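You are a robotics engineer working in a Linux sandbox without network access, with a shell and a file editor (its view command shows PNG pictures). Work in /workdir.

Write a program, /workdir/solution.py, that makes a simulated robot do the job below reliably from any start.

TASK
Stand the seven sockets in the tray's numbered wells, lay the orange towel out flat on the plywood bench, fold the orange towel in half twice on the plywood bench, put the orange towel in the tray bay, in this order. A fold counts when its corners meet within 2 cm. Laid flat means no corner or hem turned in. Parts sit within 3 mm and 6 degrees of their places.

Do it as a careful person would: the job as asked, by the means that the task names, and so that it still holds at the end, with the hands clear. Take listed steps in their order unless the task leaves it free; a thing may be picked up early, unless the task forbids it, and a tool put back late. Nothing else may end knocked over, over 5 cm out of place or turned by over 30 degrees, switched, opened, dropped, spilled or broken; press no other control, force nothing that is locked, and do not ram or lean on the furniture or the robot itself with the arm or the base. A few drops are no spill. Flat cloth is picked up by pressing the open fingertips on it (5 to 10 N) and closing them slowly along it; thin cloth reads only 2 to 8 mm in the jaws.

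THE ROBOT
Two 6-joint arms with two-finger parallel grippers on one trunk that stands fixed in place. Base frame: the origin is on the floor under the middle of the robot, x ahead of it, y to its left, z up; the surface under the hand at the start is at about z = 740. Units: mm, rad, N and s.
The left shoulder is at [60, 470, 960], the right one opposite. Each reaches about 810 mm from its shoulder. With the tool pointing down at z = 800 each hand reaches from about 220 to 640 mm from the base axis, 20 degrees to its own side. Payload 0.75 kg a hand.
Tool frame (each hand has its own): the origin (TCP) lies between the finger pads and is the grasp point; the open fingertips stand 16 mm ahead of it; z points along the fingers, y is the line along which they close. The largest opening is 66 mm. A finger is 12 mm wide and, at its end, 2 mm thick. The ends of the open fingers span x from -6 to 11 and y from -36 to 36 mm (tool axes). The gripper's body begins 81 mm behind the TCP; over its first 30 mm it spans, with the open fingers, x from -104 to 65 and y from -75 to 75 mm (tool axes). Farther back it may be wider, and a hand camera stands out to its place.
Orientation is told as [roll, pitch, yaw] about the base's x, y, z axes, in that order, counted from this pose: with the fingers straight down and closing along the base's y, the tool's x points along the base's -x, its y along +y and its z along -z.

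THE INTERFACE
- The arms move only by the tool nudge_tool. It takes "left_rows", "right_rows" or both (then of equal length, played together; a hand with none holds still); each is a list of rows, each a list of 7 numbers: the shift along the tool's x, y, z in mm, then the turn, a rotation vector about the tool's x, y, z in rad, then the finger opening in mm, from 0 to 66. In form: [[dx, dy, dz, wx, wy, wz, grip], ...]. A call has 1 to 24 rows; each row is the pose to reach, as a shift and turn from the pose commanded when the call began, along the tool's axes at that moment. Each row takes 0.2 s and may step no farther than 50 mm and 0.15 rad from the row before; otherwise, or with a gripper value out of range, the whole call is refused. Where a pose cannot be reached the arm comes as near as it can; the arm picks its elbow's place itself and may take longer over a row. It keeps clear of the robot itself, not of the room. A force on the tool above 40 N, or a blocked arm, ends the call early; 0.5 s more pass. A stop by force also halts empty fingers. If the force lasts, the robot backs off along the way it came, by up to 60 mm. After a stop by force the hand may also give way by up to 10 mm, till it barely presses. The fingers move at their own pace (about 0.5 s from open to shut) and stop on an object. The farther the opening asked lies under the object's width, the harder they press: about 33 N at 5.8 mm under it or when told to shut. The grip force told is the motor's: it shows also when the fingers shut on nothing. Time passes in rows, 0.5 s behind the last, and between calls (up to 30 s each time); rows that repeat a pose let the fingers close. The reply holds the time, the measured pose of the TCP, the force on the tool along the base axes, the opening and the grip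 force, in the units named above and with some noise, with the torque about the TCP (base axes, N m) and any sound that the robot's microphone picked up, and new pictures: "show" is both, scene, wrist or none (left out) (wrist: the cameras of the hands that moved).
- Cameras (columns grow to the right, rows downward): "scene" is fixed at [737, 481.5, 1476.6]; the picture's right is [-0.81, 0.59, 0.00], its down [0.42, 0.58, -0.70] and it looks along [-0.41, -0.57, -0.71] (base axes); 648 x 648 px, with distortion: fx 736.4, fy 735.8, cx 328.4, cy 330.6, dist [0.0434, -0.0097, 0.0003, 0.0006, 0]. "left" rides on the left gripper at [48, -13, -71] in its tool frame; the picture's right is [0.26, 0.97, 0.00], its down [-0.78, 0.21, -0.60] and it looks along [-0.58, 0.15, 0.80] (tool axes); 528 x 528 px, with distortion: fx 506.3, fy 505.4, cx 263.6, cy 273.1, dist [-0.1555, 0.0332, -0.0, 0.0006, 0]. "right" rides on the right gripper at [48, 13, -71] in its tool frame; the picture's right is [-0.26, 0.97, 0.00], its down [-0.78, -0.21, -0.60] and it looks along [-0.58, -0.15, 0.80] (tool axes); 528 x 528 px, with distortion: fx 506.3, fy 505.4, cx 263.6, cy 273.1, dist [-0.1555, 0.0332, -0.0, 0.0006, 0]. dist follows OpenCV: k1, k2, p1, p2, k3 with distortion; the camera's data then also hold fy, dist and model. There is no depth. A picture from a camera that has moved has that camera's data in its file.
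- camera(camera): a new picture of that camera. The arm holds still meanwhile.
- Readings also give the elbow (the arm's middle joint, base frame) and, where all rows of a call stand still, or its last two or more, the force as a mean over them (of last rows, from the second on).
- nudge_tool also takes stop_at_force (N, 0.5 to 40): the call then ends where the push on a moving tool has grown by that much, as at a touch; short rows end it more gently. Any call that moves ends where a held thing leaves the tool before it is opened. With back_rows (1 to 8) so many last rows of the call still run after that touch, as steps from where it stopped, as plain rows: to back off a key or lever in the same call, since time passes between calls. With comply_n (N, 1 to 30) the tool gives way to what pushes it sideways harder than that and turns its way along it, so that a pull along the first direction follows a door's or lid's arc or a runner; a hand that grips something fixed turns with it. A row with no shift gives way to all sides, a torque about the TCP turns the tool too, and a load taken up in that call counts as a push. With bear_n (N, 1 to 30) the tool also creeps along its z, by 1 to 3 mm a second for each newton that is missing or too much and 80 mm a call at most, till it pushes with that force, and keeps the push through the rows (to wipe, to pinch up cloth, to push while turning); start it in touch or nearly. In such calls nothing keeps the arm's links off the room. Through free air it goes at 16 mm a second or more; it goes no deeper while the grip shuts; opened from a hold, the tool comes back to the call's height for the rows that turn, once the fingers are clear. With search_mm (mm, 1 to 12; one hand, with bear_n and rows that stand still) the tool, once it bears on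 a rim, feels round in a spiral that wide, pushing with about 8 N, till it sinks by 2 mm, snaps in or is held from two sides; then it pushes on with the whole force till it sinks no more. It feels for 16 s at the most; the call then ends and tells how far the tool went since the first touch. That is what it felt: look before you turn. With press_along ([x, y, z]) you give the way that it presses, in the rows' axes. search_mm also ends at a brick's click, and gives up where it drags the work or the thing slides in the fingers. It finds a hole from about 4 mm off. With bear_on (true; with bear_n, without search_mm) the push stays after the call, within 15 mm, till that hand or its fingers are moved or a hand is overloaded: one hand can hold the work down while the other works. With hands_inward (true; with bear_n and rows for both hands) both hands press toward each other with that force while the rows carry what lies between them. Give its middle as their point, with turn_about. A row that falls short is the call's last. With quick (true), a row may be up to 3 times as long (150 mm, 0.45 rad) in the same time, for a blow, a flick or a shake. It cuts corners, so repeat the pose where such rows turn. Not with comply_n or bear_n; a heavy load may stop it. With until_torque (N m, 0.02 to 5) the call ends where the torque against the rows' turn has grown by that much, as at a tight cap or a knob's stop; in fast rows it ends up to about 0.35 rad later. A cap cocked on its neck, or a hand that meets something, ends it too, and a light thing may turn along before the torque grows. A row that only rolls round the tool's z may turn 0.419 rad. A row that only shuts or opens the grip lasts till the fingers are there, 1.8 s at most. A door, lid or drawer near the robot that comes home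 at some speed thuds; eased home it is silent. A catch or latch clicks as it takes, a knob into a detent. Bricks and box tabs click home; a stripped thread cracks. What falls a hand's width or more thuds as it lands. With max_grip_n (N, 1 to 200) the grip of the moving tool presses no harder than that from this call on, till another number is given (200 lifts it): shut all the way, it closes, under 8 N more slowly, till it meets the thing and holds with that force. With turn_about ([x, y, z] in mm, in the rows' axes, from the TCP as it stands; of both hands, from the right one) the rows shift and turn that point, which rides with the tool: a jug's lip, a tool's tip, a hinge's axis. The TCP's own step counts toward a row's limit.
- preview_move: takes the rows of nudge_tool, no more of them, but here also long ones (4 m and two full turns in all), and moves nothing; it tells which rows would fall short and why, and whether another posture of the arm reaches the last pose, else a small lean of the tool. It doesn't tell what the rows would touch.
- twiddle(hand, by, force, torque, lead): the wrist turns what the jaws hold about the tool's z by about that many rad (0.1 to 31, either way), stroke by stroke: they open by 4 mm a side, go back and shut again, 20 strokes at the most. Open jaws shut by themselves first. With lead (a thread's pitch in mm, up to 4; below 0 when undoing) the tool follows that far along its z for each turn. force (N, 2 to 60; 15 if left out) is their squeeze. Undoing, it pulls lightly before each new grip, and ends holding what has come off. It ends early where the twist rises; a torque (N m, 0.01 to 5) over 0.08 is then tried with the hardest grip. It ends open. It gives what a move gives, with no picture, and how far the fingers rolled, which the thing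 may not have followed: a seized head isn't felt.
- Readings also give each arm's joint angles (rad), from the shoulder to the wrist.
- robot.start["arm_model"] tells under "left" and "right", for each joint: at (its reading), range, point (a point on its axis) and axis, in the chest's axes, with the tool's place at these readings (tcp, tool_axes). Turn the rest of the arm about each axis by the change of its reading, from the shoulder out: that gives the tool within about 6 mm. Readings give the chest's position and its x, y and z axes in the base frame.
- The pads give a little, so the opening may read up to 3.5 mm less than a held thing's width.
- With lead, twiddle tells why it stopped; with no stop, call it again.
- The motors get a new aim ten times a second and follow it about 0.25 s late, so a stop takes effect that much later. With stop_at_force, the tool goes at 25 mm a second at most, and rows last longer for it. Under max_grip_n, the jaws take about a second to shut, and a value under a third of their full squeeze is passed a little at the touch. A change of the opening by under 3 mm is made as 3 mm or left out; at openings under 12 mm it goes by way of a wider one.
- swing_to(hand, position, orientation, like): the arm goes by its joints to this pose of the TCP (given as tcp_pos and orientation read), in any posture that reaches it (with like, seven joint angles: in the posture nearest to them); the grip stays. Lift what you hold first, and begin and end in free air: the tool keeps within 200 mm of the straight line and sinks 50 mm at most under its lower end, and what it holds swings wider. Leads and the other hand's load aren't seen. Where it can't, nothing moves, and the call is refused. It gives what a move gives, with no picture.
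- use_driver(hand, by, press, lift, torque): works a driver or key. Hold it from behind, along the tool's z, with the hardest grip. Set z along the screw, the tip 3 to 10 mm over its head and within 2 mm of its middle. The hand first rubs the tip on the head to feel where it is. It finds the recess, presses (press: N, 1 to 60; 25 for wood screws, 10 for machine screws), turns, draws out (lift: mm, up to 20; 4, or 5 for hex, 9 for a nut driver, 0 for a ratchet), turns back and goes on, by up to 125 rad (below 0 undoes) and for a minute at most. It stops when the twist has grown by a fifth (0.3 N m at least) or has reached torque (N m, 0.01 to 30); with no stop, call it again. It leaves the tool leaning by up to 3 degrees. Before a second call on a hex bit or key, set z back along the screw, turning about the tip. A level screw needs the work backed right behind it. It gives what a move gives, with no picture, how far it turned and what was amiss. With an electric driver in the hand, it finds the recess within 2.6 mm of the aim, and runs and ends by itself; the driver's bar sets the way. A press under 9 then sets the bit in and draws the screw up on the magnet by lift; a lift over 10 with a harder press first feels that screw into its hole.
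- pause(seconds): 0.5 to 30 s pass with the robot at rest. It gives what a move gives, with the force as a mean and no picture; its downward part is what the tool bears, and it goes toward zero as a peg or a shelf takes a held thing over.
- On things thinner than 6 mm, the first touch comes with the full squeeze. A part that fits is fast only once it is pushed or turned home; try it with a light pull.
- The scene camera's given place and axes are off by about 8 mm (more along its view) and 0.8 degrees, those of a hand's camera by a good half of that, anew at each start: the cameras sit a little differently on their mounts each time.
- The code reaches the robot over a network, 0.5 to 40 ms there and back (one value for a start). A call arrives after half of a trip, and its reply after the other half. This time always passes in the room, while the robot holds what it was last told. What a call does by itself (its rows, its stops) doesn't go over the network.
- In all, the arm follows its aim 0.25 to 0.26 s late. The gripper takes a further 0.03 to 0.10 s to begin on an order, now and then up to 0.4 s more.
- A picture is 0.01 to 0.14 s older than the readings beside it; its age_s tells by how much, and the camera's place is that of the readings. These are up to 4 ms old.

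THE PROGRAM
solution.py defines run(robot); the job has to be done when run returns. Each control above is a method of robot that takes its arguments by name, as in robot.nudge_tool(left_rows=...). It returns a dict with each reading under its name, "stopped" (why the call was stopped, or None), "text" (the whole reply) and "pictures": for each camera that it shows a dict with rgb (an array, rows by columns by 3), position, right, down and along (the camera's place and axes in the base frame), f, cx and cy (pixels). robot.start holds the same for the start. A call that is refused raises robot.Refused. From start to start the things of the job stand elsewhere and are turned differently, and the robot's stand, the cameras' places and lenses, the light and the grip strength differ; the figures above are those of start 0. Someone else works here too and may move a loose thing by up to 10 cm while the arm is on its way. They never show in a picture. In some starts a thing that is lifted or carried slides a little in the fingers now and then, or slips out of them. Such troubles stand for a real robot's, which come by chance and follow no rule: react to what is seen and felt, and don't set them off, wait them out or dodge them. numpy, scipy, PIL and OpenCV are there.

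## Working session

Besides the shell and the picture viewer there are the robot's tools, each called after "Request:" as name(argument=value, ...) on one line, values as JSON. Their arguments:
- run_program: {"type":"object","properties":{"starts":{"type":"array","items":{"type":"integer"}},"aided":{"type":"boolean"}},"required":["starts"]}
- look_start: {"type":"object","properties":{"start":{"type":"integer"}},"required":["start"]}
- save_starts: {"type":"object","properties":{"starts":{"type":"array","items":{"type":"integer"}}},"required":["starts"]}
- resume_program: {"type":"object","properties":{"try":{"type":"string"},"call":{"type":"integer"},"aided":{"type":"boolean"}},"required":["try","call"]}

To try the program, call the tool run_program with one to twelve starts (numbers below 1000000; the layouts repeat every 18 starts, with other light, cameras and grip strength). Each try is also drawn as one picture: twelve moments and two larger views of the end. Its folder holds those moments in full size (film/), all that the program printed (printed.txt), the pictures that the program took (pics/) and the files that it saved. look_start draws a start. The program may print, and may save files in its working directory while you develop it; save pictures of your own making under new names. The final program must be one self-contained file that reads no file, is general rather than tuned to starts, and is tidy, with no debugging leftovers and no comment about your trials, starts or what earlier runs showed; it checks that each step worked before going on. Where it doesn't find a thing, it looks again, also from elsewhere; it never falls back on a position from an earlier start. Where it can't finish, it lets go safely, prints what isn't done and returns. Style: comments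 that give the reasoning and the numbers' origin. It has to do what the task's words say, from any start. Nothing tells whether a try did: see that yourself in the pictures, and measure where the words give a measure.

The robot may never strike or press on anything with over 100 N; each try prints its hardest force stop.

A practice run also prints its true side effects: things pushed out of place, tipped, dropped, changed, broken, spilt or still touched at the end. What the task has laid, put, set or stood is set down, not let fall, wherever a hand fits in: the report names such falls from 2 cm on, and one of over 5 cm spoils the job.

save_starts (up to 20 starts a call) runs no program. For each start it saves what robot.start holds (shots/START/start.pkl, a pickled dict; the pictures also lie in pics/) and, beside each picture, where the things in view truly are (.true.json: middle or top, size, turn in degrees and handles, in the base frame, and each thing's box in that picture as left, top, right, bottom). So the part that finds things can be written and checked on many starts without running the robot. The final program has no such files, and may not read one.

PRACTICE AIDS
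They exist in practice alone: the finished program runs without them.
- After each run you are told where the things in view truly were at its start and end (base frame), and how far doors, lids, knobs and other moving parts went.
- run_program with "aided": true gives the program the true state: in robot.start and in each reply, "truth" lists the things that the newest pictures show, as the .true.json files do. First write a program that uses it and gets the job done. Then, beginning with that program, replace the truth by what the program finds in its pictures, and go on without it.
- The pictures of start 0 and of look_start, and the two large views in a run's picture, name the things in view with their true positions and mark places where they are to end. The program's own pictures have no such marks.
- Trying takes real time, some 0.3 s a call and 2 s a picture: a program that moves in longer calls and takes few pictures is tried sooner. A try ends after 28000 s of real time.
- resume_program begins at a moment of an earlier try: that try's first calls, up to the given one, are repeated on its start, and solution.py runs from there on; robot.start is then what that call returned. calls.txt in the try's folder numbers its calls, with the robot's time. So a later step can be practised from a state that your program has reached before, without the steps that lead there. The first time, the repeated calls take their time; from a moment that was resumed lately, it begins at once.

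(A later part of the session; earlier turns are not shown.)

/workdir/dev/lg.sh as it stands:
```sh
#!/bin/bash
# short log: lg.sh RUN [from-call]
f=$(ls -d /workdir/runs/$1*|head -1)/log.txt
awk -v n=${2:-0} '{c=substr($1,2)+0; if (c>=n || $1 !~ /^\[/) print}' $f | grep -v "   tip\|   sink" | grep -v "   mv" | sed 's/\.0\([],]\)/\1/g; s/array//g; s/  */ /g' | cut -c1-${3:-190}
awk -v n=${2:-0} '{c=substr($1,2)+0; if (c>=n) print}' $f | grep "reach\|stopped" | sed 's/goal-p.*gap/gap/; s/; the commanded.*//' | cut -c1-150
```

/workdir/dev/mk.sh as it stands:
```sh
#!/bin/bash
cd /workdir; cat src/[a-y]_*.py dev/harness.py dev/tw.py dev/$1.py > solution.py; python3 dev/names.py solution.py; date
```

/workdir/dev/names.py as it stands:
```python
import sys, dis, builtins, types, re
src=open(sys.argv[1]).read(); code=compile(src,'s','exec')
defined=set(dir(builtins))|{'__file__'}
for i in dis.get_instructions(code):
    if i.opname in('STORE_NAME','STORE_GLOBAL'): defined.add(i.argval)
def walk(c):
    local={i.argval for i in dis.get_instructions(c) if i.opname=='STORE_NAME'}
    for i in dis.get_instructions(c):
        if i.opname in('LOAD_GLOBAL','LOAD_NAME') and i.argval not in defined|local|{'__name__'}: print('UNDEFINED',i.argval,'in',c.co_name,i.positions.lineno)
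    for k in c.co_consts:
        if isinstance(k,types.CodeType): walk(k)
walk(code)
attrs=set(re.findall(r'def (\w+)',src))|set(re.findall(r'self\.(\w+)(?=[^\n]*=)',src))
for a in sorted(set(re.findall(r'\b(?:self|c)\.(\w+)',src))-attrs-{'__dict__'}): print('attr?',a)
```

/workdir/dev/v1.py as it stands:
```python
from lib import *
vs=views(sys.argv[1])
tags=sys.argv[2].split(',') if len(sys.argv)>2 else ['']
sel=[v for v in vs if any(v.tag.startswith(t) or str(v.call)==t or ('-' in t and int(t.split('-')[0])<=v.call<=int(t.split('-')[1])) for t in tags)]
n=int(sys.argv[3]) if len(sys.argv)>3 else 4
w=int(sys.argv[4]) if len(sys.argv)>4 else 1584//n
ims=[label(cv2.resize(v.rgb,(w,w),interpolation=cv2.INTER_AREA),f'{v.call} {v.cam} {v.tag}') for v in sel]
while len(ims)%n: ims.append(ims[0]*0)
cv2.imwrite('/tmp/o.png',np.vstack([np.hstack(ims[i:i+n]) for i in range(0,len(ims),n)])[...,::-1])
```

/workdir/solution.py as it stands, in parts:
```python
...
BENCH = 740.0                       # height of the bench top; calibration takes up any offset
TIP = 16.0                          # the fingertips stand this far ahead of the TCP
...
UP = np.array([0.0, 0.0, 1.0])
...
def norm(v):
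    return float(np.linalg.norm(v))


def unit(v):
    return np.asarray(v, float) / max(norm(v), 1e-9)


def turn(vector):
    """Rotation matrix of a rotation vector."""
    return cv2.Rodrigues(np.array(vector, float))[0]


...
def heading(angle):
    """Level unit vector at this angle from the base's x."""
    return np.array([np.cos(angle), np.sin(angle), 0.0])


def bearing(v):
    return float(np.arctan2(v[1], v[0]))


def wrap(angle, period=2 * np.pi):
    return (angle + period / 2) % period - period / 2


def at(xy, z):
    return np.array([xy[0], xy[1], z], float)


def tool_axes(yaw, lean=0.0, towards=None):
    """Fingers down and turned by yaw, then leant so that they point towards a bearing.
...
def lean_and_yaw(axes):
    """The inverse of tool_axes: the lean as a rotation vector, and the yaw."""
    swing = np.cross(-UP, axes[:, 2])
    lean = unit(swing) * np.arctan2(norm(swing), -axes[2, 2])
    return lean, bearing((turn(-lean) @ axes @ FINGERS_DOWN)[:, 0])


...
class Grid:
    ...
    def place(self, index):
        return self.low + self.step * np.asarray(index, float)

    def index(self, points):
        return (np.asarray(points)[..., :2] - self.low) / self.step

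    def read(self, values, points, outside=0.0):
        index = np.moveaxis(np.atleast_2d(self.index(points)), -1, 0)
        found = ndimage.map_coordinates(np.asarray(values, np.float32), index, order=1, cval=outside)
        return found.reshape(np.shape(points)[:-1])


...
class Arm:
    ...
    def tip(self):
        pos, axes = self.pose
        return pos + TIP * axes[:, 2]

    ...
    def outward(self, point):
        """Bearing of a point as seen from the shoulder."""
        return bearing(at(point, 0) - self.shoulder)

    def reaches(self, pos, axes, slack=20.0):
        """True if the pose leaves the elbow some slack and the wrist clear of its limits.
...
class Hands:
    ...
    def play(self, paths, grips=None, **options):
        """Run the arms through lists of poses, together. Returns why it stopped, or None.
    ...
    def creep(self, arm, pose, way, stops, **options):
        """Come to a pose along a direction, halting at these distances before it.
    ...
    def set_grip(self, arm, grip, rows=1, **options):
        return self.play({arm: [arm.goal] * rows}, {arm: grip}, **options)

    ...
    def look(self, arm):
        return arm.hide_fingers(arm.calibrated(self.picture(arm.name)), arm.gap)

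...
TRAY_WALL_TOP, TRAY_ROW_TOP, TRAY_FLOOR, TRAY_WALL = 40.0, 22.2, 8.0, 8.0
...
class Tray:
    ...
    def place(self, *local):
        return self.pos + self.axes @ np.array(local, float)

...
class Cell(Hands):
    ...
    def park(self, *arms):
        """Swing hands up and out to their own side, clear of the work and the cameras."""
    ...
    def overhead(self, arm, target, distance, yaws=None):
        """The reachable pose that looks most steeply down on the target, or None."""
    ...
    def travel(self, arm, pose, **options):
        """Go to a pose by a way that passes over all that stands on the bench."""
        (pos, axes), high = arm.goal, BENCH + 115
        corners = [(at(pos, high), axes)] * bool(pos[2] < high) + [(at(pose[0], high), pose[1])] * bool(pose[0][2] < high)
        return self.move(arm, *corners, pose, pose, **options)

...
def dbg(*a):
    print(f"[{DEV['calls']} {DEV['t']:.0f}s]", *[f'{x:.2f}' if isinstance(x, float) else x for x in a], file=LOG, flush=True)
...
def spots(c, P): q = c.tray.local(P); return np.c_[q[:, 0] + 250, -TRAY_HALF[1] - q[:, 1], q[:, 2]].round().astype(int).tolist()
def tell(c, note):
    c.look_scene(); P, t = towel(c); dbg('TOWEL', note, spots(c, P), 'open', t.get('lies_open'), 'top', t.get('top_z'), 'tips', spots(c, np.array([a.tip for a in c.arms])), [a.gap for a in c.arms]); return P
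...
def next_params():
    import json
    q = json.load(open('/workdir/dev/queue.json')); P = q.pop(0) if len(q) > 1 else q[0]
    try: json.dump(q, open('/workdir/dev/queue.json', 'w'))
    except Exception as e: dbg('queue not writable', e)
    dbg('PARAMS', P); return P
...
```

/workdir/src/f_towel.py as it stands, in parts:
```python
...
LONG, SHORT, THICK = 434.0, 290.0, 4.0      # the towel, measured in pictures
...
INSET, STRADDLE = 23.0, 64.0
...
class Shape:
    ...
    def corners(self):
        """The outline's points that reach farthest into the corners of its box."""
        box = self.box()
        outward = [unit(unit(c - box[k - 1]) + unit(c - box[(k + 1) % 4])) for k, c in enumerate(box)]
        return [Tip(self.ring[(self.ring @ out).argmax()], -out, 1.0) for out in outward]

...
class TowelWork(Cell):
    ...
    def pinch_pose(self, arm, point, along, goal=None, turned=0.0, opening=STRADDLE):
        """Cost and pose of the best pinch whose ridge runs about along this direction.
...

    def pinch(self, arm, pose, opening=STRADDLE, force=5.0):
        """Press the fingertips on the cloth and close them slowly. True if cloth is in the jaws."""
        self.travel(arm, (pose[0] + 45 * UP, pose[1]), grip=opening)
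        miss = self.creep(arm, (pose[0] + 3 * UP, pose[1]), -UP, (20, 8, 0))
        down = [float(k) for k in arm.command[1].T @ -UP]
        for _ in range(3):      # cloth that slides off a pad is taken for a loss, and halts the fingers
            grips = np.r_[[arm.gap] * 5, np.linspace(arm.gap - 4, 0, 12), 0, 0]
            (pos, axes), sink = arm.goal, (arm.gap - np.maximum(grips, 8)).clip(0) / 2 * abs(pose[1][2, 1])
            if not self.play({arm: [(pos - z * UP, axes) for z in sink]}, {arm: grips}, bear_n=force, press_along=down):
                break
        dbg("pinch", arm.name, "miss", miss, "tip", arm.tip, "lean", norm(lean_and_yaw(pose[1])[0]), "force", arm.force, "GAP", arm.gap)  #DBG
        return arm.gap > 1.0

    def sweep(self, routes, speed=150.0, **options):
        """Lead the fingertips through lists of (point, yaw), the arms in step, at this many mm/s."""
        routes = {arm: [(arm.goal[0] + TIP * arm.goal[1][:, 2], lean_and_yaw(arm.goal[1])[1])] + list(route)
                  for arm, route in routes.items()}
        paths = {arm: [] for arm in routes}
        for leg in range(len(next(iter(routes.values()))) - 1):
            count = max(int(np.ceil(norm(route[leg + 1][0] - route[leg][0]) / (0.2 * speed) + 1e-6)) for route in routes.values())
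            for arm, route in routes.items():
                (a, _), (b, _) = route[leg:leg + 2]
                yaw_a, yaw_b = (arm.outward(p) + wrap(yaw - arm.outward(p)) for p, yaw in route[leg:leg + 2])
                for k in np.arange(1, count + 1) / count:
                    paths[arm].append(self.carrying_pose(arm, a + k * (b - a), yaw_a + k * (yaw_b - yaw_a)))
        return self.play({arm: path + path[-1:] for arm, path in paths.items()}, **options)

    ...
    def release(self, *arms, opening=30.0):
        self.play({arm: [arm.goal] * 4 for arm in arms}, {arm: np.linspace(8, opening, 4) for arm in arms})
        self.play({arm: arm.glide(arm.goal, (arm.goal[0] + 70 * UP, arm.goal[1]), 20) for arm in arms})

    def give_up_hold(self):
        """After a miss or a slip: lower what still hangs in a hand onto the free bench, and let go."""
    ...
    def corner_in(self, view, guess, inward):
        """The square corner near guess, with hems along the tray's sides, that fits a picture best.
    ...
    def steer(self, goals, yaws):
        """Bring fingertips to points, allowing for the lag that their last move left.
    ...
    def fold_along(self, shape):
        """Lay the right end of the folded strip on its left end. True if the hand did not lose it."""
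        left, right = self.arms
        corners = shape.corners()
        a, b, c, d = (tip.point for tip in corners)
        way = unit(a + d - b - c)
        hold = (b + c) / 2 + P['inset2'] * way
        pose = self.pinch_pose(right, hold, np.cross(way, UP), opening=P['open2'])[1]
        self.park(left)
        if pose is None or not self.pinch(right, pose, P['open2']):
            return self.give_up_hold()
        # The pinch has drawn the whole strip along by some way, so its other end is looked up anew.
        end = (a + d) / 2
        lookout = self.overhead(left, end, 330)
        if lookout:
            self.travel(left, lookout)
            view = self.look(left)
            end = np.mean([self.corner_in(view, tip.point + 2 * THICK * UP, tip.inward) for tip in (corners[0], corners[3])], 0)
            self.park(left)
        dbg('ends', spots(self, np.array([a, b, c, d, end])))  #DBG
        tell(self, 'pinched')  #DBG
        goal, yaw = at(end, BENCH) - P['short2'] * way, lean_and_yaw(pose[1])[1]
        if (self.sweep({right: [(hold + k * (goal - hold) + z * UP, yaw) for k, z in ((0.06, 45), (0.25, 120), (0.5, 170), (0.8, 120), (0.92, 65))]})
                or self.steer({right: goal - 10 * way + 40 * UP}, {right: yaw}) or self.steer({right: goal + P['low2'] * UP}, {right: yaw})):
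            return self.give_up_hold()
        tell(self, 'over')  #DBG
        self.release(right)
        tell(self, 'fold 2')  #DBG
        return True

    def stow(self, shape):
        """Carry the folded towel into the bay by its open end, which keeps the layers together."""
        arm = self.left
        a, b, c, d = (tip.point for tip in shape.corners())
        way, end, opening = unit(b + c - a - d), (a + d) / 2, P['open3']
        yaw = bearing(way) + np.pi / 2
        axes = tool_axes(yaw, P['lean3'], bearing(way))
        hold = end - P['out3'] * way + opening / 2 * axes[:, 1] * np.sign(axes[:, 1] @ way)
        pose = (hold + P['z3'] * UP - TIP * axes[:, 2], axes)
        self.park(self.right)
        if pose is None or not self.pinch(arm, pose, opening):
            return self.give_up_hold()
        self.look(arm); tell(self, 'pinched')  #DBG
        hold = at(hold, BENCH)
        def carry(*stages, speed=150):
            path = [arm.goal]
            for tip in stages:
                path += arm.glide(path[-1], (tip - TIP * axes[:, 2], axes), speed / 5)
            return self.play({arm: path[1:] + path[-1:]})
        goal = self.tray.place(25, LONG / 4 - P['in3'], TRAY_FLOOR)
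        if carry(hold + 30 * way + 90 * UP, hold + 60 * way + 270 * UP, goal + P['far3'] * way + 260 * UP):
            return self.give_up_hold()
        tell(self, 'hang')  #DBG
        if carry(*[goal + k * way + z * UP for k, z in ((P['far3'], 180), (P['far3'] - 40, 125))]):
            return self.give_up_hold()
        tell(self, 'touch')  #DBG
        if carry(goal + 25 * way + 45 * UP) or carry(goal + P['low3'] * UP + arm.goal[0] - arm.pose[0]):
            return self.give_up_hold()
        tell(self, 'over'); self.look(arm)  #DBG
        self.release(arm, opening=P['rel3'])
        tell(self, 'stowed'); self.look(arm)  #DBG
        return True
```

Request:
resume_program(try="022_start1", call=272, aided=true)

```text
start 1: the program ran to its end; ended at 573 s after 84 calls; force stops 0; side effects: none; picture: runs/028_start1/film.png
truly, at the start (base frame, mm): eleven millimetre socket middle [325.0, -152.0, 758.0], turned 41.0 degrees; thirteen millimetre socket middle [272.0, 320.0, 759.0], turned -174.0 degrees; fifteen millimetre socket middle [273.0, 426.0, 760.0], turned 55.0 degrees; seventeen millimetre socket middle [322.0, 289.0, 760.0], turned 128.0 degrees; nineteen millimetre socket middle [371.0, 16.0, 761.0], turned -147.0 degrees; twenty-two millimetre socket middle [329.0, 212.0, 762.0], turned 25.0 degrees; twenty-four millimetre socket middle [307.0, 53.0, 762.0], turned 67.0 degrees; orange towel middle [518.0, -94.0, 760.0], its own corners [[552.0, -121.0, 743.0], [616.0, -29.0, 743.0], [364.0, -40.0, 743.0], [504.0, -233.0, 749.0]], 28% lying open; plywood bench top [600.0, 60.0, 740.0], turned 90.0 degrees; tray bay top [527.0, 223.0, 748.0], turned -90.0 degrees; call-out tray middle [502.0, 223.0, 760.0],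 turned -90.0 degrees
truly, at the end (base frame, mm): eleven millimetre socket middle [401.0, 344.0, 766.0], turned 45.0 degrees; thirteen millimetre socket middle [402.0, 312.0, 767.0], turned -163.0 degrees; fifteen millimetre socket middle [403.0, 279.0, 768.0], turned 2.0 degrees; seventeen millimetre socket middle [402.0, 242.0, 768.0], turned 121.0 degrees; nineteen millimetre socket middle [402.0, 202.0, 769.0], turned -124.0 degrees; twenty-two millimetre socket middle [403.0, 159.0, 770.0], turned 19.0 degrees; twenty-four millimetre socket middle [401.0, 113.0, 770.0], turned 77.0 degrees; orange towel middle [528.0, 227.0, 768.0], its own corners [[455.0, 319.0, 757.0], [452.0, 319.0, 751.0], [458.0, 299.0, 751.0], [545.0, 285.0, 751.0]], 22% lying open; plywood bench top [600.0, 60.0, 740.0], turned 90.0 degrees; tray bay top [527.0, 223.0, 748.0], turned -90.0 degrees; blue t-shirt middle [476.0, -543.0, 768.0], its own corners (two of the hem, then the upper outer ends) [[391.0, -544.0, 741.0], [502.0, -506.0, 741.0], [375.0, -683.0, 748.0], [429.0, -422.0, 741.0]], the middle of its top edge [619.0, -607.0, 742.0], 21% lying open; call-out tray middle [501.0, 223.0, 760.0], turned -90.0 degrees; red tape gun middle [459.0, 469.0, 769.0], turned 2.0 degrees
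truly, parts that move: brown carton right bottom flap turns from 90 (shut) to 0 (open) degrees: -0 at the start, -0 to -0 on the way, -0 at the end; brown carton back bottom flap turns from 90 (shut) to 0 (open) degrees: 0 at the start, 0 to 0 on the way, 0 at the end; brown carton right wall turns from 90 (shut) to 0 (open) degrees: 2 at the start, 2 to 2 on the way, 2 at the end; brown carton back wall turns from 90 (shut) to 0 (open) degrees: 178 at the start, 178 to 178 on the way, 178 at the end; brown carton back top flap turns from 90 (shut) to 0 (open) degrees: 0 at the start, 0 to 0 on the way, 0 at the end
```

Request:
resume_program(try="022_start1", call=272, aided=true)

```text
start 1: the program ran to its end; ended at 540 s after 60 calls; force stops 1, the hardest at 46 N; side effects: none; picture: runs/029_start1/film.png
truly, at the start (base frame, mm): eleven millimetre socket middle [325.0, -152.0, 758.0], turned 41.0 degrees; thirteen millimetre socket middle [272.0, 320.0, 759.0], turned -174.0 degrees; fifteen millimetre socket middle [273.0, 426.0, 760.0], turned 55.0 degrees; seventeen millimetre socket middle [322.0, 289.0, 760.0], turned 128.0 degrees; nineteen millimetre socket middle [371.0, 16.0, 761.0], turned -147.0 degrees; twenty-two millimetre socket middle [329.0, 212.0, 762.0], turned 25.0 degrees; twenty-four millimetre socket middle [307.0, 53.0, 762.0], turned 67.0 degrees; orange towel middle [518.0, -94.0, 760.0], its own corners [[552.0, -121.0, 743.0], [616.0, -29.0, 743.0], [364.0, -40.0, 743.0], [504.0, -233.0, 749.0]], 28% lying open; plywood bench top [600.0, 60.0, 740.0], turned 90.0 degrees; tray bay top [527.0, 223.0, 748.0], turned -90.0 degrees; call-out tray middle [502.0, 223.0, 760.0], turned -90.0 degrees
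truly, at the end (base frame, mm): eleven millimetre socket middle [402.0, 344.0, 766.0], turned 45.0 degrees; thirteen millimetre socket middle [402.0, 312.0, 767.0], turned -163.0 degrees; fifteen millimetre socket middle [403.0, 279.0, 768.0], turned 2.0 degrees; seventeen millimetre socket middle [402.0, 242.0, 768.0], turned 121.0 degrees; nineteen millimetre socket middle [402.0, 202.0, 769.0], turned -124.0 degrees; twenty-two millimetre socket middle [403.0, 159.0, 770.0], turned 19.0 degrees; twenty-four millimetre socket middle [401.0, 113.0, 770.0], turned 74.0 degrees; orange towel middle [369.0, -54.0, 753.0], its own corners [[305.0, 52.0, 756.0], [314.0, 65.0, 755.0], [295.0, 41.0, 748.0], [301.0, 48.0, 743.0]], 26% lying open; plywood bench top [600.0, 60.0, 740.0], turned 90.0 degrees; tray bay top [527.0, 223.0, 748.0], turned -90.0 degrees; call-out tray middle [501.0, 223.0, 760.0], turned -90.0 degrees; blue t-shirt middle [476.0, -543.0, 768.0], its own corners (two of the hem, then the upper outer ends) [[391.0, -544.0, 741.0], [502.0, -506.0, 741.0], [375.0, -683.0, 748.0], [429.0, -422.0, 741.0]], the middle of its top edge [619.0, -607.0, 742.0], 21% lying open; red tape gun middle [459.0, 469.0, 769.0], turned 2.0 degrees
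truly, parts that move: brown carton right bottom flap turns from 90 (shut) to 0 (open) degrees: -0 at the start, -0 to -0 on the way, -0 at the end; brown carton back bottom flap turns from 90 (shut) to 0 (open) degrees: 0 at the start, 0 to 0 on the way, 0 at the end; brown carton right wall turns from 90 (shut) to 0 (open) degrees: 2 at the start, 2 to 2 on the way, 2 at the end; brown carton back wall turns from 90 (shut) to 0 (open) degrees: 178 at the start, 178 to 178 on the way, 178 at the end
```

```bash
cd /workdir/dev; for r in 027 028 029; do ./lg.sh $r 0 240 | grep -v "match\|restored\|CHECK\|drawn\|corners\|ends\|hang\|touch"; python3 v1.py $r fold,stow 8; cp /tmp/o.png /tmp/$r.png; done; python3 -c "
import cv2,numpy as np
cv2.imwrite('/tmp/o.png',np.vstack([cv2.imread(f'/tmp/{r}.png') for r in ('027','028','029')]))"
```

```text
[272 424s] PARAMS {'span': 405, 'x0': -15, 'x1': 190, 'dx': 12, 'low': 13, 'inset2': 14, 'open2': 46, 'short2': 28, 'low2': 18, 'far3': 130, 'low3': 12, 'pat': 1, 'lean3': 0.4, 'open3': 56, 'out3': 10, 'z3': 2, 'in3': 32, 'rel3': 44, 'inset
[277 445s] pinch left miss [-1.8 3. -2.6] tip [283.5 47. 742.9] lean 0.00 force [-0.5 -0.5 6.4] GAP 5.30
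[284 468s] pinch right miss [-1.9 -1.1 -1.5] tip [ 251. -337.6 740.8] lean 0.00 force [-3.5 2.1 3. ] GAP 3.80
[296 480s] TOWEL over [[55, 449, 8], [59, 442, 14], [65, 19, 26], [66, 16, 3]] open 0.50 top 771.00 tips [[73, 36, 13], [71, 430, 13]] [5.3, 3.8]
[299 490s] TOWEL fold 1 [[55, 449, 8], [52, 442, 12], [63, 19, 20], [66, 16, 3]] open 0.51 top 761.00 tips [[76, 24, 74], [62, 438, 74]] [30.4, 29.6]
[304 495s] TOWEL pressed [[56, 449, 1], [51, 442, 5], [64, 19, 4], [66, 17, 1]] open 0.51 top 761.00 tips [[75, 31, 6], [73, 435, 7]] [14.1, 13.7]
[306 497s] TOWEL patted [[53, 450, 6], [49, 443, 9], [62, 17, 10], [65, 14, 3]] open 0.51 top 761.00 tips [[71, 25, 54], [69, 440, 60]] [14.4, 13.7]
[313 511s] SCAN area 0.52 open 0.51 top 761.00 [[303, -373, 746], [300, -366, 749], [316, 60, 750], [319, 63, 743]] [ 8.6 426.2 8.2 436.2]
[313 511s] SIZES [432.3 146.3 442.4 145.2] [445.7 153.1] 65502.71
[319 525s] pinch right miss [-0. 0.8 0. ] tip [ 373.8 -360.6 747.8] lean 0.00 force [1.6 2.2 7.3] GAP 3.40
[323 530s] TOWEL pinched [[60, 466, 9], [65, 457, 33], [61, 34, 10], [64, 31, 3]] open 0.50 top 773.00 tips [[77, -321, 274], [123, 437, 8]] [65.7, 3.4]
[327 537s] TOWEL over [[49, 215, 3], [75, 65, 50], [60, 32, 9], [63, 30, 3]] open 0.32 top 790.00 tips [[76, -321, 273], [133, 63, 19]] [65.7, 3]
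[330 540s] TOWEL fold 2 [[49, 215, 3], [76, 28, 21], [60, 32, 11], [63, 30, 3]] open 0.32 top 782.00 tips [[76, -321, 273], [132, 61, 68]] [65.7, 30]
[334 545s] SCAN area 0.32 open 0.32 top 782.00 [[302, -138, 743], [330, 49, 761], [314, 45, 751], [317, 47, 743]] [189.8 19.3 8.8 185.5]
[334 545s] SIZES [262.2 155.3 219.2 146.3] [271.7 201.6] 40168.96
[340 564s] pinch left miss [-4.2 -6.6 3.9] tip [382.8 23.2 750. ] lean 0.40 force [ 0.3 -1. 7.1] GAP 8.70
[342 564s] TOWEL pinched [[49, 209, 3], [80, 30, 38], [64, 25, 16], [73, 22, 3]] open 0.31 top 778.00 tips [[129, 53, 10], [82, 478, 272]] [8.7, 66.1]
[349 574s] TOWEL over [[207, -85, 11], [224, -232, 50], [207, -225, 34], [279, -185, 10]] open 0.25 top 794.00 tips [[275, -216, 25], [82, 478, 272]] [8, 66.1]
[353 577s] TOWEL stowed [[207, -85, 11], [214, -232, 18], [200, -219, 11], [276, -177, 11]] open 0.26 top 794.00 tips [[266, -222, 73], [82, 478, 272]] [43.7, 66.1]
[356 581s] SCAN area 0.27 open 0.26 top 794.00 [[462, 161, 751], [470, 308, 758], [456, 295, 751], [532, 252, 751]] [147.3 20.3 86.8 115. ]
[356 581s] SIZES [188.1 206.6 203. 142.1] [207.2 219.1] 34102.95
[356 581s] real time 322.69
[282 454s]    mv r tip [ 256.8 -340.1  741. ] gap 22.00 stopped in row 13 (right hand): the held thing left the tool
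[283 456s]    mv r tip [ 254.9 -338.5  740.9] gap 16.00 stopped in row 6 (right hand): the held thing left the tool
[272 424s] PARAMS {'span': 405, 'x0': -15, 'x1': 190, 'dx': 12, 'low': 13, 'inset2': 14, 'open2': 46, 'short2': 28, 'low2': 18, 'far3': 130, 'low3': 12, 'pat': 2, 'lean3': 0, 'open3': 56, 'out3': 10, 'z3': 12, 'in3': 32, 'rel3': 44, 'inset'
[277 441s] pinch left miss [ 0.1 -0.2 -0.1] tip [285.8 45.7 743.3] lean 0.00 force [-0.4 0. 6.6] GAP 3.80
[283 456s] pinch right miss [-1.8 0. -0.8] tip [ 252.1 -336.9 741.1] lean 0.00 force [-11.8 6. 7.6] GAP 4.90
[295 468s] TOWEL over [[73, 463, 8], [74, 453, 12], [57, 33, 25], [57, 30, 3]] open 0.51 top 775.00 tips [[69, 51, 17], [86, 442, 13]] [3.4, 4.2]
[298 476s] TOWEL fold 1 [[73, 464, 8], [74, 449, 9], [62, 27, 21], [58, 30, 3]] open 0.51 top 765.00 tips [[70, 33, 64], [77, 452, 74]] [30.4, 29.6]
[304 482s] TOWEL pressed [[62, 453, 4], [55, 428, 9], [70, 18, 4], [64, 25, 2]] open 0.51 top 761.00 tips [[67, 41, 7], [89, 450, 7]] [29.6, 29.6]
[306 483s] TOWEL patted [[59, 454, 7], [52, 438, 11], [70, 15, 10], [62, 23, 3]] open 0.52 top 761.00 tips [[66, 40, 52], [88, 458, 59]] [30, 30]
[315 498s] SCAN area 0.52 open 0.52 top 761.00 [[309, -377, 747], [303, -361, 751], [324, 62, 750], [316, 54, 743]] [ 17.9 423.4 13.3 431. ]
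[315 498s] SIZES [438.6 140.2 432.9 139.6] [442.4 155.7] 64956.07
[321 516s] pinch right miss [-0.3 0.7 1.3] tip [ 381. -364.2 747. ] lean 0.00 force [1. 2.8 5.5] GAP 6.10
[325 521s] TOWEL pinched [[68, 473, 3], [57, 462, 19], [70, 30, 10], [62, 37, 3]] open 0.51 top 772.00 tips [[77, -320, 273], [130, 441, 7]] [65.7, 6.1]
[329 528s] TOWEL over [[84, 108, 28], [67, 32, 36], [70, 30, 11], [63, 37, 3]] open 0.25 top 795.00 tips [[75, -321, 272], [135, 66, 23]] [65.7, 6.5]
[332 531s] TOWEL fold 2 [[67, 29, 21], [62, 24, 14], [70, 30, 9], [63, 37, 3]] open 0.27 top 776.00 tips [[75, -321, 272], [129, 68, 69]] [65.7, 30]
[334 534s] SCAN area 0.28 open 0.27 top 776.00 [[321, 48, 761], [316, 53, 754], [324, 47, 749], [317, 40, 743]] [ 9.9 11.2 11.6 20.1]
[334 534s] SIZES [228.2 154.8 225. 148.4] [233.9 156.5] 34792.32
[340 553s] pinch left miss [ 2.3 -3.7 3.3] tip [390.6 27.7 751.7] lean 0.00 force [ 0.8 -3.5 6.1] GAP 8.40
[342 553s] TOWEL pinched [[74, 19, 40], [74, 11, 13], [79, 17, 7], [66, 25, 3]] open 0.24 top 787.00 tips [[137, 49, 12], [83, 480, 272]] [8.4, 66.1]
[349 562s] TOWEL over [[209, -239, 55], [220, -250, 11], [217, -231, 11], [294, -216, 10]] open 0.20 top 805.00 tips [[277, -220, 31], [83, 480, 272]] [7.2, 66.1]
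[353 570s] TOWEL stowed [[204, -241, 17], [201, -241, 11], [207, -221, 11], [294, -207, 11]] open 0.22 top 800.00 tips [[272, -225, 80], [83, 480, 273]] [44.5, 66.1]
[356 574s] SCAN area 0.23 open 0.22 top 800.00 [[460, 317, 757], [457, 317, 751], [463, 297, 751], [550, 282, 751]] [ 6.7 20.9 88.1 96.4]
[356 574s] SIZES [196.6 145.6 181.5 139.8] [199. 163.6] 28789.46
[356 574s] real time 396.80
[282 450s]    mv r tip [ 262.  -341.4  740.9] gap 39.10 stopped in row 10 (right hand): the held thing left the tool
[272 424s] PARAMS {'span': 412, 'x0': -15, 'x1': 190, 'dx': 9, 'low': 13, 'inset2': 14, 'open2': 46, 'short2': 28, 'low2': 18, 'far3': 130, 'low3': 12, 'pat': 0, 'lean3': 0.65, 'open3': 50, 'out3': 10, 'z3': 2, 'in3': 22, 'rel3': 44, 'inset
[277 437s] pinch left miss [-0.3 -0.3 -0.2] tip [282.2 52.4 740.5] lean 0.00 force [-1.1 1.8 6.7] GAP 4.20
[282 453s] pinch right miss [-3.1 -1.3 -2.2] tip [ 261. -347.4 740.9] lean 0.00 force [-2.4 -2.3 9.7] GAP 2.30
[294 465s] TOWEL over [[37, 451, 9], [44, 442, 20], [48, 20, 26], [51, 17, 3]] open 0.51 top 770.00 tips [[56, 28, 14], [49, 439, 13]] [4.2, 2.3]
[297 469s] TOWEL fold 1 [[37, 451, 8], [41, 443, 11], [44, 24, 8], [51, 17, 3]] open 0.51 top 761.00 tips [[55, 23, 75], [40, 444, 75]] [29.6, 30]
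[306 488s] SCAN area 0.52 open 0.51 top 761.00 [[287, -374, 748], [292, -366, 751], [298, 53, 748], [305, 60, 743]] [ 9.4 419. 11.1 434.3]
[306 488s] SIZES [434.1 146.5 435.4 138.8] [438.4 153.1] 64771.03
[311 499s] pinch right miss [0.2 0.7 0.8] tip [ 363.8 -359.7 747. ] lean 0.00 force [-1.4 0.9 6.2] GAP 5.70
[315 505s] TOWEL pinched [[56, 459, 31], [61, 449, 37], [44, 36, 8], [50, 29, 3]] open 0.50 top 780.00 tips [[79, -320, 269], [113, 436, 7]] [65.7, 5.7]
[319 512s] TOWEL over [[71, 68, 59], [70, 57, 54], [45, 34, 8], [51, 27, 3]] open 0.25 top 799.00 tips [[77, -321, 269], [121, 59, 22]] [65.7, 5.7]
[322 519s] TOWEL fold 2 [[54, 26, 16], [63, 13, 15], [44, 37, 8], [50, 30, 3]] open 0.26 top 779.00 tips [[77, -322, 269], [117, 60, 69]] [65.7, 30.4]
[324 522s] SCAN area 0.27 open 0.26 top 778.00 [[308, 51, 756], [317, 64, 754], [298, 40, 748], [304, 47, 743]] [15.9 31.2 10.5 14.2]
[324 522s] SIZES [232. 151.9 213.4 136.1] [233.1 159.8] 34504.74
[330 537s] pinch left miss [ 1.8 -15.6 29. ] tip [385.3 29.9 769.3] lean 0.65 force [-0.7 -0.4 5. ] GAP 0.00
[332 540s] missed
[332 540s] real time 240.11
[329 532s]    mv l tip [384.7  29.7 789.5] gap 49.00 stopped in row 3 (left hand): the force on the tool passed its limit at 46 N (the readings are fr
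```

View /tmp/o.png

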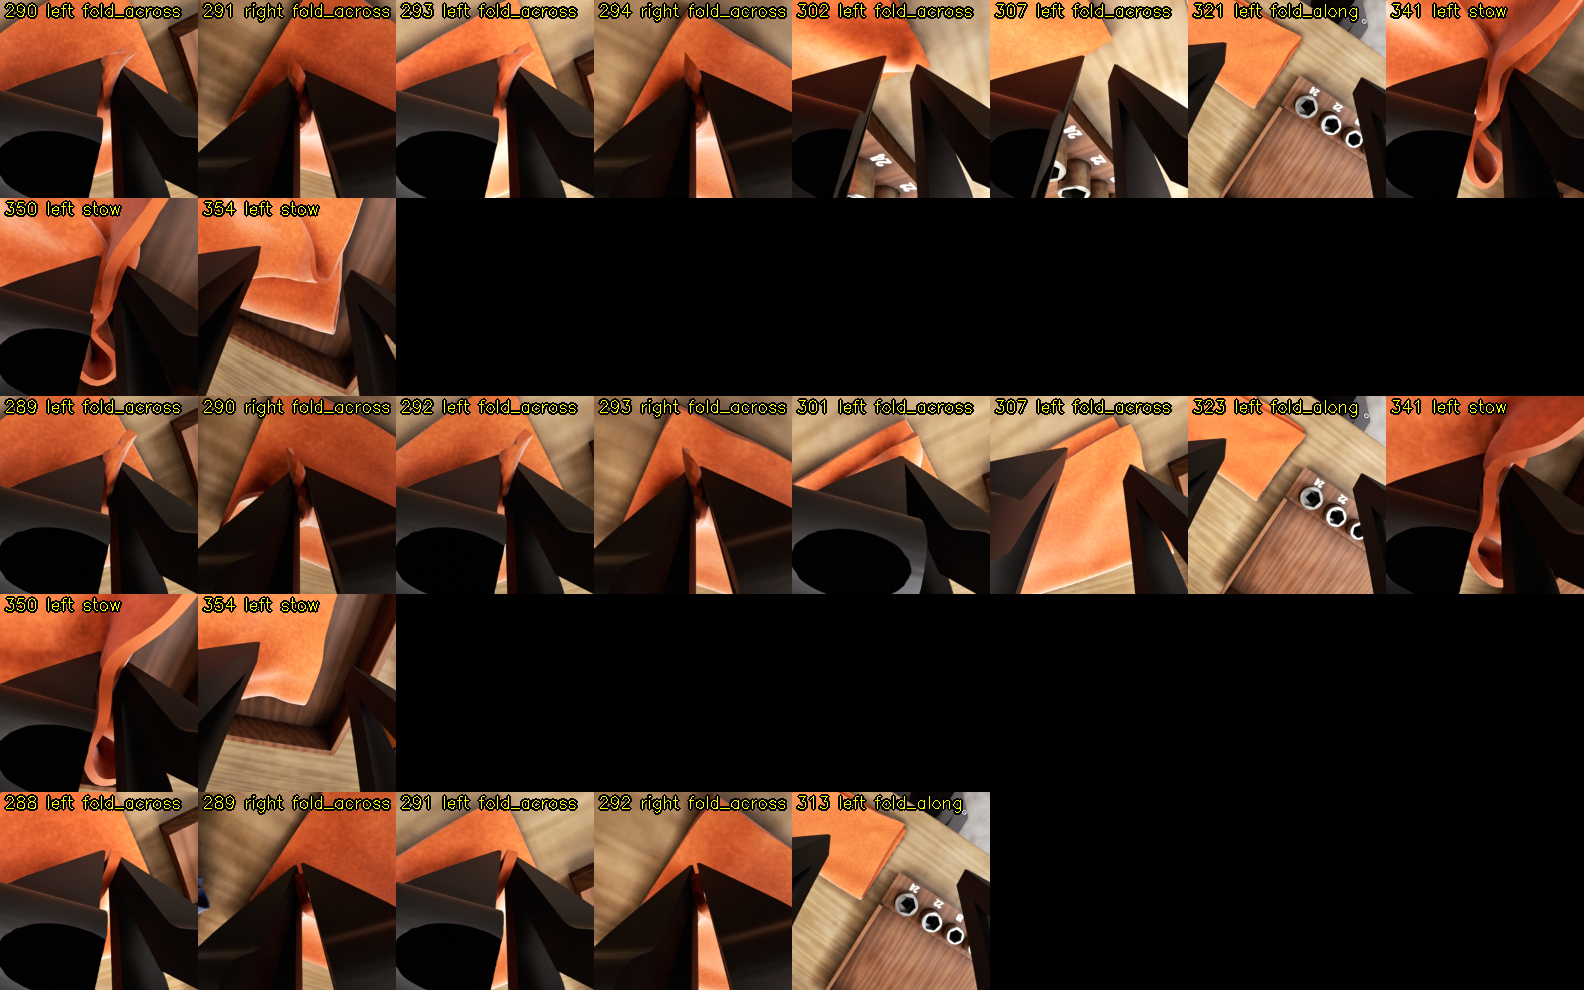

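```bash
cd /workdir; python3 - <<'E'
s=open('src/f_towel.py').read()
old=s[s.index("    def pinch(self, arm, pose"):s.index('    def sweep(self')]
new='''    def pinch(self, arm, pose, opening=STRADDLE, force=5.0, follow=np.zeros(3)):
        """Press the fingertips on the cloth and close them slowly. True if cloth is in the jaws.

        The hand moves by follow for each millimetre that a finger closes.
        """
        self.travel(arm, (pose[0] + 45 * UP, pose[1]), grip=opening)
        miss = self.creep(arm, (pose[0] + 3 * UP, pose[1]), -UP, (20, 8, 0))
        down = [float(k) for k in arm.command[1].T @ -UP]
        if follow.any(): self.set_grip(arm, opening, 6, bear_n=force, press_along=down); dbg('pressed', arm.tip, 'outer z', arm.tip[2] - BENCH - arm.gap / 2 * abs(arm.pose[1][2, 1]), arm.force)  #DBG
        for _ in range(3):      # cloth that slides off a pad is taken for a loss, and halts the fingers
            grips = np.r_[[arm.gap] * 5, np.linspace(arm.gap - 4, 0, 12), 0, 0]
            (pos, axes), closed = arm.goal, (arm.gap - np.maximum(grips, 8)).clip(0) / 2
            if not self.play({arm: [(pos + k * follow, axes) for k in closed]}, {arm: grips}, bear_n=force, press_along=down):
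                break
        dbg("pinch", arm.name, "miss", miss, "tip", arm.tip, "lean", norm(lean_and_yaw(pose[1])[0]), "force", arm.force, "GAP", arm.gap)  #DBG
        return arm.gap > 1.0

    def end_pose(self, arm, end, way, roll, opening):
        """The pose with one fingertip on the bench before a folded end and the other, higher by a
        roll of the hand, on its layers; None if out of reach. way points into the cloth."""
        out = arm.outward(end)
        yaw = out + wrap(bearing(way) + np.pi / 2 - out, np.pi)
        for pitch in np.arange(0, 0.31, 0.03):
            axes = turn(roll * np.cross(way, UP)) @ tool_axes(yaw, pitch)
            across = axes[:, 1] * np.sign(axes[:, 1] @ way)
            pos = end - P['out'] * way + opening / 2 * across - TIP * axes[:, 2]
            if arm.reaches(pos, axes):
                return pos, axes
        return None

    def pinch_end(self, arm, pose, way, opening):
        """Push the layers of a folded end up against the finger that stays on them."""
        return self.pinch(arm, pose, opening, P['force'], P['follow'] * way - abs(pose[1][2, 1]) * UP)

'''
s=s.replace(old,new)
s=s.replace('''        hold = (b + c) / 2 + P['inset2'] * way
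        pose = self.pinch_pose(right, hold, np.cross(way, UP), opening=P['open2'])[1]
        self.park(left)
        if pose is None or not self.pinch(right, pose, P['open2']):
''','''        hold = b + P['part'] * (c - b)
        pose = self.end_pose(right, hold, way, P['roll2'], P['open2'])
        self.park(left)
        if pose is None or not self.pinch_end(right, pose, way, P['open2']):
''')
s=s.replace('''        end = (a + d) / 2
        lookout = self.overhead(left, end, 330)
''','''        hold = at(right.tip, BENCH)
        lookout = self.overhead(left, (a + d) / 2, 330)
''')
s=s.replace('''            end = np.mean([self.corner_in(view, tip.point + 2 * THICK * UP, tip.inward) for tip in (corners[0], corners[3])], 0)
''','''            a, d = (self.corner_in(view, tip.point + 2 * THICK * UP, tip.inward) for tip in (corners[0], corners[3]))
''')
s=s.replace('''        dbg('ends', spots(self, np.array([a, b, c, d, end])))  #DBG
''','''        dbg('ends', spots(self, np.array([a, b, c, d])))  #DBG
''')
s=s.replace('''        goal, yaw = at(end, BENCH) - P['short2'] * way, lean_and_yaw(pose[1])[1]
''','''        goal = at(a + P['part'] * (d - a), BENCH) - P['short2'] * way
        yaw = lean_and_yaw(pose[1])[1] + wrap(bearing(d - a) - bearing(np.cross(way, UP)))
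''')
i=s.index("    def stow(self, shape):")
s=s[:i]+'''    def stow(self, shape):
        """Carry the folded towel into the bay by its open end, which keeps the layers together."""
        arm = self.left
        a, b, c, d = (tip.point for tip in shape.corners())
        way = unit(b + c - a - d)
        pose = self.end_pose(arm, (a + d) / 2, way, P['roll3'], P['open3'])
        self.park(self.right)
        if pose is None or not self.pinch_end(arm, pose, way, P['open3']):
            return self.give_up_hold()
        self.look(arm); tell(self, 'pinched')  #DBG
        hold, yaw = at(arm.tip, BENCH), self.tray.yaw
        way = heading(self.tray.yaw - np.pi / 2)
        goal = self.tray.place(25, LONG / 4 - P['in3'], TRAY_FLOOR)
        if self.sweep({arm: [(p, yaw) for p in (hold + 30 * way + 90 * UP, hold + 60 * way + 270 * UP, goal + P['far3'] * way + 260 * UP)]}):
            return self.give_up_hold()
        tell(self, 'hang')  #DBG
        if self.sweep({arm: [(goal + k * way + z * UP, yaw) for k, z in ((P['far3'], 180), (P['far3'] - 40, 125))]}):
            return self.give_up_hold()
        tell(self, 'touch')  #DBG
        if self.sweep({arm: [(goal + 25 * way + 45 * UP, yaw)]}) or self.steer({arm: goal + P['low3'] * UP}, {arm: yaw}):
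            return self.give_up_hold()
        tell(self, 'over'); self.look(arm)  #DBG
        self.release(arm, opening=P['rel3'])
        tell(self, 'stowed'); self.look(arm)  #DBG
        return True
'''
open('src/f_towel.py','w').write(s)
import json
B={"inset":19,"span":410,"x0":-15,"x1":190,"dx":10,"low":13,"pat":1,"out":8,"force":10,"follow":1.0,"part":0.42,"roll2":0.17,"open2":44,"short2":32,"low2":18,"roll3":0.32,"open3":46,"far3":130,"low3":14,"in3":32,"rel3":40}
json.dump([B,{**B,"open3":38,"roll3":0.38,"in3":25,"open2":38,"short2":26,"roll2":0.2}],open('dev/queue.json','w'))
E
dev/mk.sh t9 | grep -v "UNDEFINED P " && python3 -c "
import solution as s, numpy as np
w=np.array([0,-1.,0]); print(s.turn(0.3*np.cross(w,s.UP))@s.tool_axes(0)[:,2], np.cross(-w,s.UP))"
```

```text
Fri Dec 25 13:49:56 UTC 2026
[ 0.  -0.3 -1. ] [ 1.  0. -0.]
```

Request:
resume_program(try="022_start1", call=272, aided=true)

```text
start 1: the program ran to its end; ended at 575 s after 84 calls; force stops 0; side effects: none; picture: runs/030_start1/film.png
truly, at the start (base frame, mm): eleven millimetre socket middle [325.0, -152.0, 758.0], turned 41.0 degrees; thirteen millimetre socket middle [272.0, 320.0, 759.0], turned -174.0 degrees; fifteen millimetre socket middle [273.0, 426.0, 760.0], turned 55.0 degrees; seventeen millimetre socket middle [322.0, 289.0, 760.0], turned 128.0 degrees; nineteen millimetre socket middle [371.0, 16.0, 761.0], turned -147.0 degrees; twenty-two millimetre socket middle [329.0, 212.0, 762.0], turned 25.0 degrees; twenty-four millimetre socket middle [307.0, 53.0, 762.0], turned 67.0 degrees; orange towel middle [518.0, -94.0, 760.0], its own corners [[552.0, -121.0, 743.0], [616.0, -29.0, 743.0], [364.0, -40.0, 743.0], [504.0,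 -233.0, 749.0]], 28% lying open; plywood bench top [600.0, 60.0, 740.0], turned 90.0 degrees; tray bay top [527.0, 223.0, 748.0], turned -90.0 degrees; call-out tray middle [502.0, 223.0, 760.0], turned -90.0 degrees
truly, at the end (base frame, mm): eleven millimetre socket middle [402.0, 344.0, 766.0], turned 45.0 degrees; thirteen millimetre socket middle [402.0, 313.0, 767.0], turned -163.0 degrees; fifteen millimetre socket middle [403.0, 279.0, 768.0], turned 2.0 degrees; seventeen millimetre socket middle [402.0, 242.0, 768.0], turned 121.0 degrees; nineteen millimetre socket middle [402.0, 202.0, 769.0], turned -124.0 degrees; twenty-two millimetre socket middle [403.0, 159.0, 770.0], turned 19.0 degrees; twenty-four millimetre socket middle [401.0, 113.0, 770.0], turned 78.0 degrees; orange towel middle [521.0, 216.0, 765.0], its own corners [[452.0, 301.0, 760.0], [462.0, 317.0, 758.0], [463.0, 323.0, 752.0], [522.0, 313.0, 751.0]], 23% lying open; plywood bench top [600.0, 60.0, 740.0], turned 90.0 degrees; tray bay top [527.0, 223.0, 748.0], turned -90.0 degrees; blue t-shirt middle [476.0, -543.0, 768.0], its own corners (two of the hem, then the upper outer ends) [[391.0, -544.0, 741.0], [502.0, -506.0, 741.0], [375.0, -683.0, 748.0], [429.0, -422.0, 741.0]], the middle of its top edge [619.0, -607.0, 742.0], 21% lying open; call-out tray middle [501.0, 223.0, 760.0], turned -90.0 degrees; red tape gun middle [459.0, 469.0, 769.0], turned 2.0 degrees
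truly, parts that move: brown carton right bottom flap turns from 90 (shut) to 0 (open) degrees: -0 at the start, -0 to -0 on the way, -0 at the end; brown carton back bottom flap turns from 90 (shut) to 0 (open) degrees: 0 at the start, 0 to 0 on the way, 0 at the end; brown carton right wall turns from 90 (shut) to 0 (open) degrees: 2 at the start, 2 to 2 on the way, 2 at the end; brown carton back wall turns from 90 (shut) to 0 (open) degrees: 178 at the start, 178 to 178 on the way, 178 at the end; brown carton back top flap turns from 90 (shut) to 0 (open) degrees: 0 at the start, 0 to 0 on the way, 0 at the end
```

Request:
resume_program(try="022_start1", call=272, aided=true)

```text
start 1: the program ran to its end; ended at 574 s after 86 calls; force stops 0; side effects: none; picture: runs/031_start1/film.png
truly, at the start (base frame, mm): eleven millimetre socket middle [325.0, -152.0, 758.0], turned 41.0 degrees; thirteen millimetre socket middle [272.0, 320.0, 759.0], turned -174.0 degrees; fifteen millimetre socket middle [273.0, 426.0, 760.0], turned 55.0 degrees; seventeen millimetre socket middle [322.0, 289.0, 760.0], turned 128.0 degrees; nineteen millimetre socket middle [371.0, 16.0, 761.0], turned -147.0 degrees; twenty-two millimetre socket middle [329.0, 212.0, 762.0], turned 25.0 degrees; twenty-four millimetre socket middle [307.0, 53.0, 762.0], turned 67.0 degrees; orange towel middle [518.0, -94.0, 760.0], its own corners [[552.0, -121.0, 743.0], [616.0, -29.0, 743.0], [364.0, -40.0, 743.0], [504.0, -233.0, 749.0]], 28% lying open; plywood bench top [600.0, 60.0, 740.0], turned 90.0 degrees; tray bay top [527.0, 223.0, 748.0], turned -90.0 degrees; call-out tray middle [502.0, 223.0, 760.0], turned -90.0 degrees
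truly, at the end (base frame, mm): eleven millimetre socket middle [402.0, 345.0, 766.0], turned 44.0 degrees; thirteen millimetre socket middle [402.0, 313.0, 767.0], turned -163.0 degrees; fifteen millimetre socket middle [403.0, 279.0, 768.0], turned 2.0 degrees; seventeen millimetre socket middle [402.0, 242.0, 768.0], turned 121.0 degrees; nineteen millimetre socket middle [402.0, 202.0, 769.0], turned -124.0 degrees; twenty-two millimetre socket middle [403.0, 159.0, 770.0], turned 19.0 degrees; twenty-four millimetre socket middle [401.0, 113.0, 770.0], turned 77.0 degrees; orange towel middle [470.0, 138.0, 763.0], its own corners [[463.0, 310.0, 751.0], [541.0, 304.0, 751.0], [319.0, 64.0, 752.0], [314.0, 57.0, 743.0]], 38% lying open; plywood bench top [600.0, 60.0, 740.0], turned 90.0 degrees; tray bay top [527.0, 223.0, 748.0], turned -90.0 degrees; blue t-shirt middle [476.0, -543.0, 768.0], its own corners (two of the hem, then the upper outer ends) [[391.0, -544.0, 741.0], [502.0, -506.0, 741.0], [375.0, -683.0, 748.0], [429.0, -422.0, 741.0]], the middle of its top edge [619.0, -607.0, 742.0], 21% lying open; call-out tray middle [501.0, 223.0, 760.0], turned -90.0 degrees
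truly, parts that move: brown carton right bottom flap turns from 90 (shut) to 0 (open) degrees: -0 at the start, -0 to -0 on the way, -0 at the end; brown carton back bottom flap turns from 90 (shut) to 0 (open) degrees: 0 at the start, 0 to 0 on the way, 0 at the end; brown carton right wall turns from 90 (shut) to 0 (open) degrees: 2 at the start, 2 to 2 on the way, 2 at the end; brown carton back wall turns from 90 (shut) to 0 (open) degrees: 178 at the start, 178 to 178 on the way, 178 at the end; brown carton back top flap turns from 90 (shut) to 0 (open) degrees: 0 at the start, 0 to 0 on the way, 0 at the end
```

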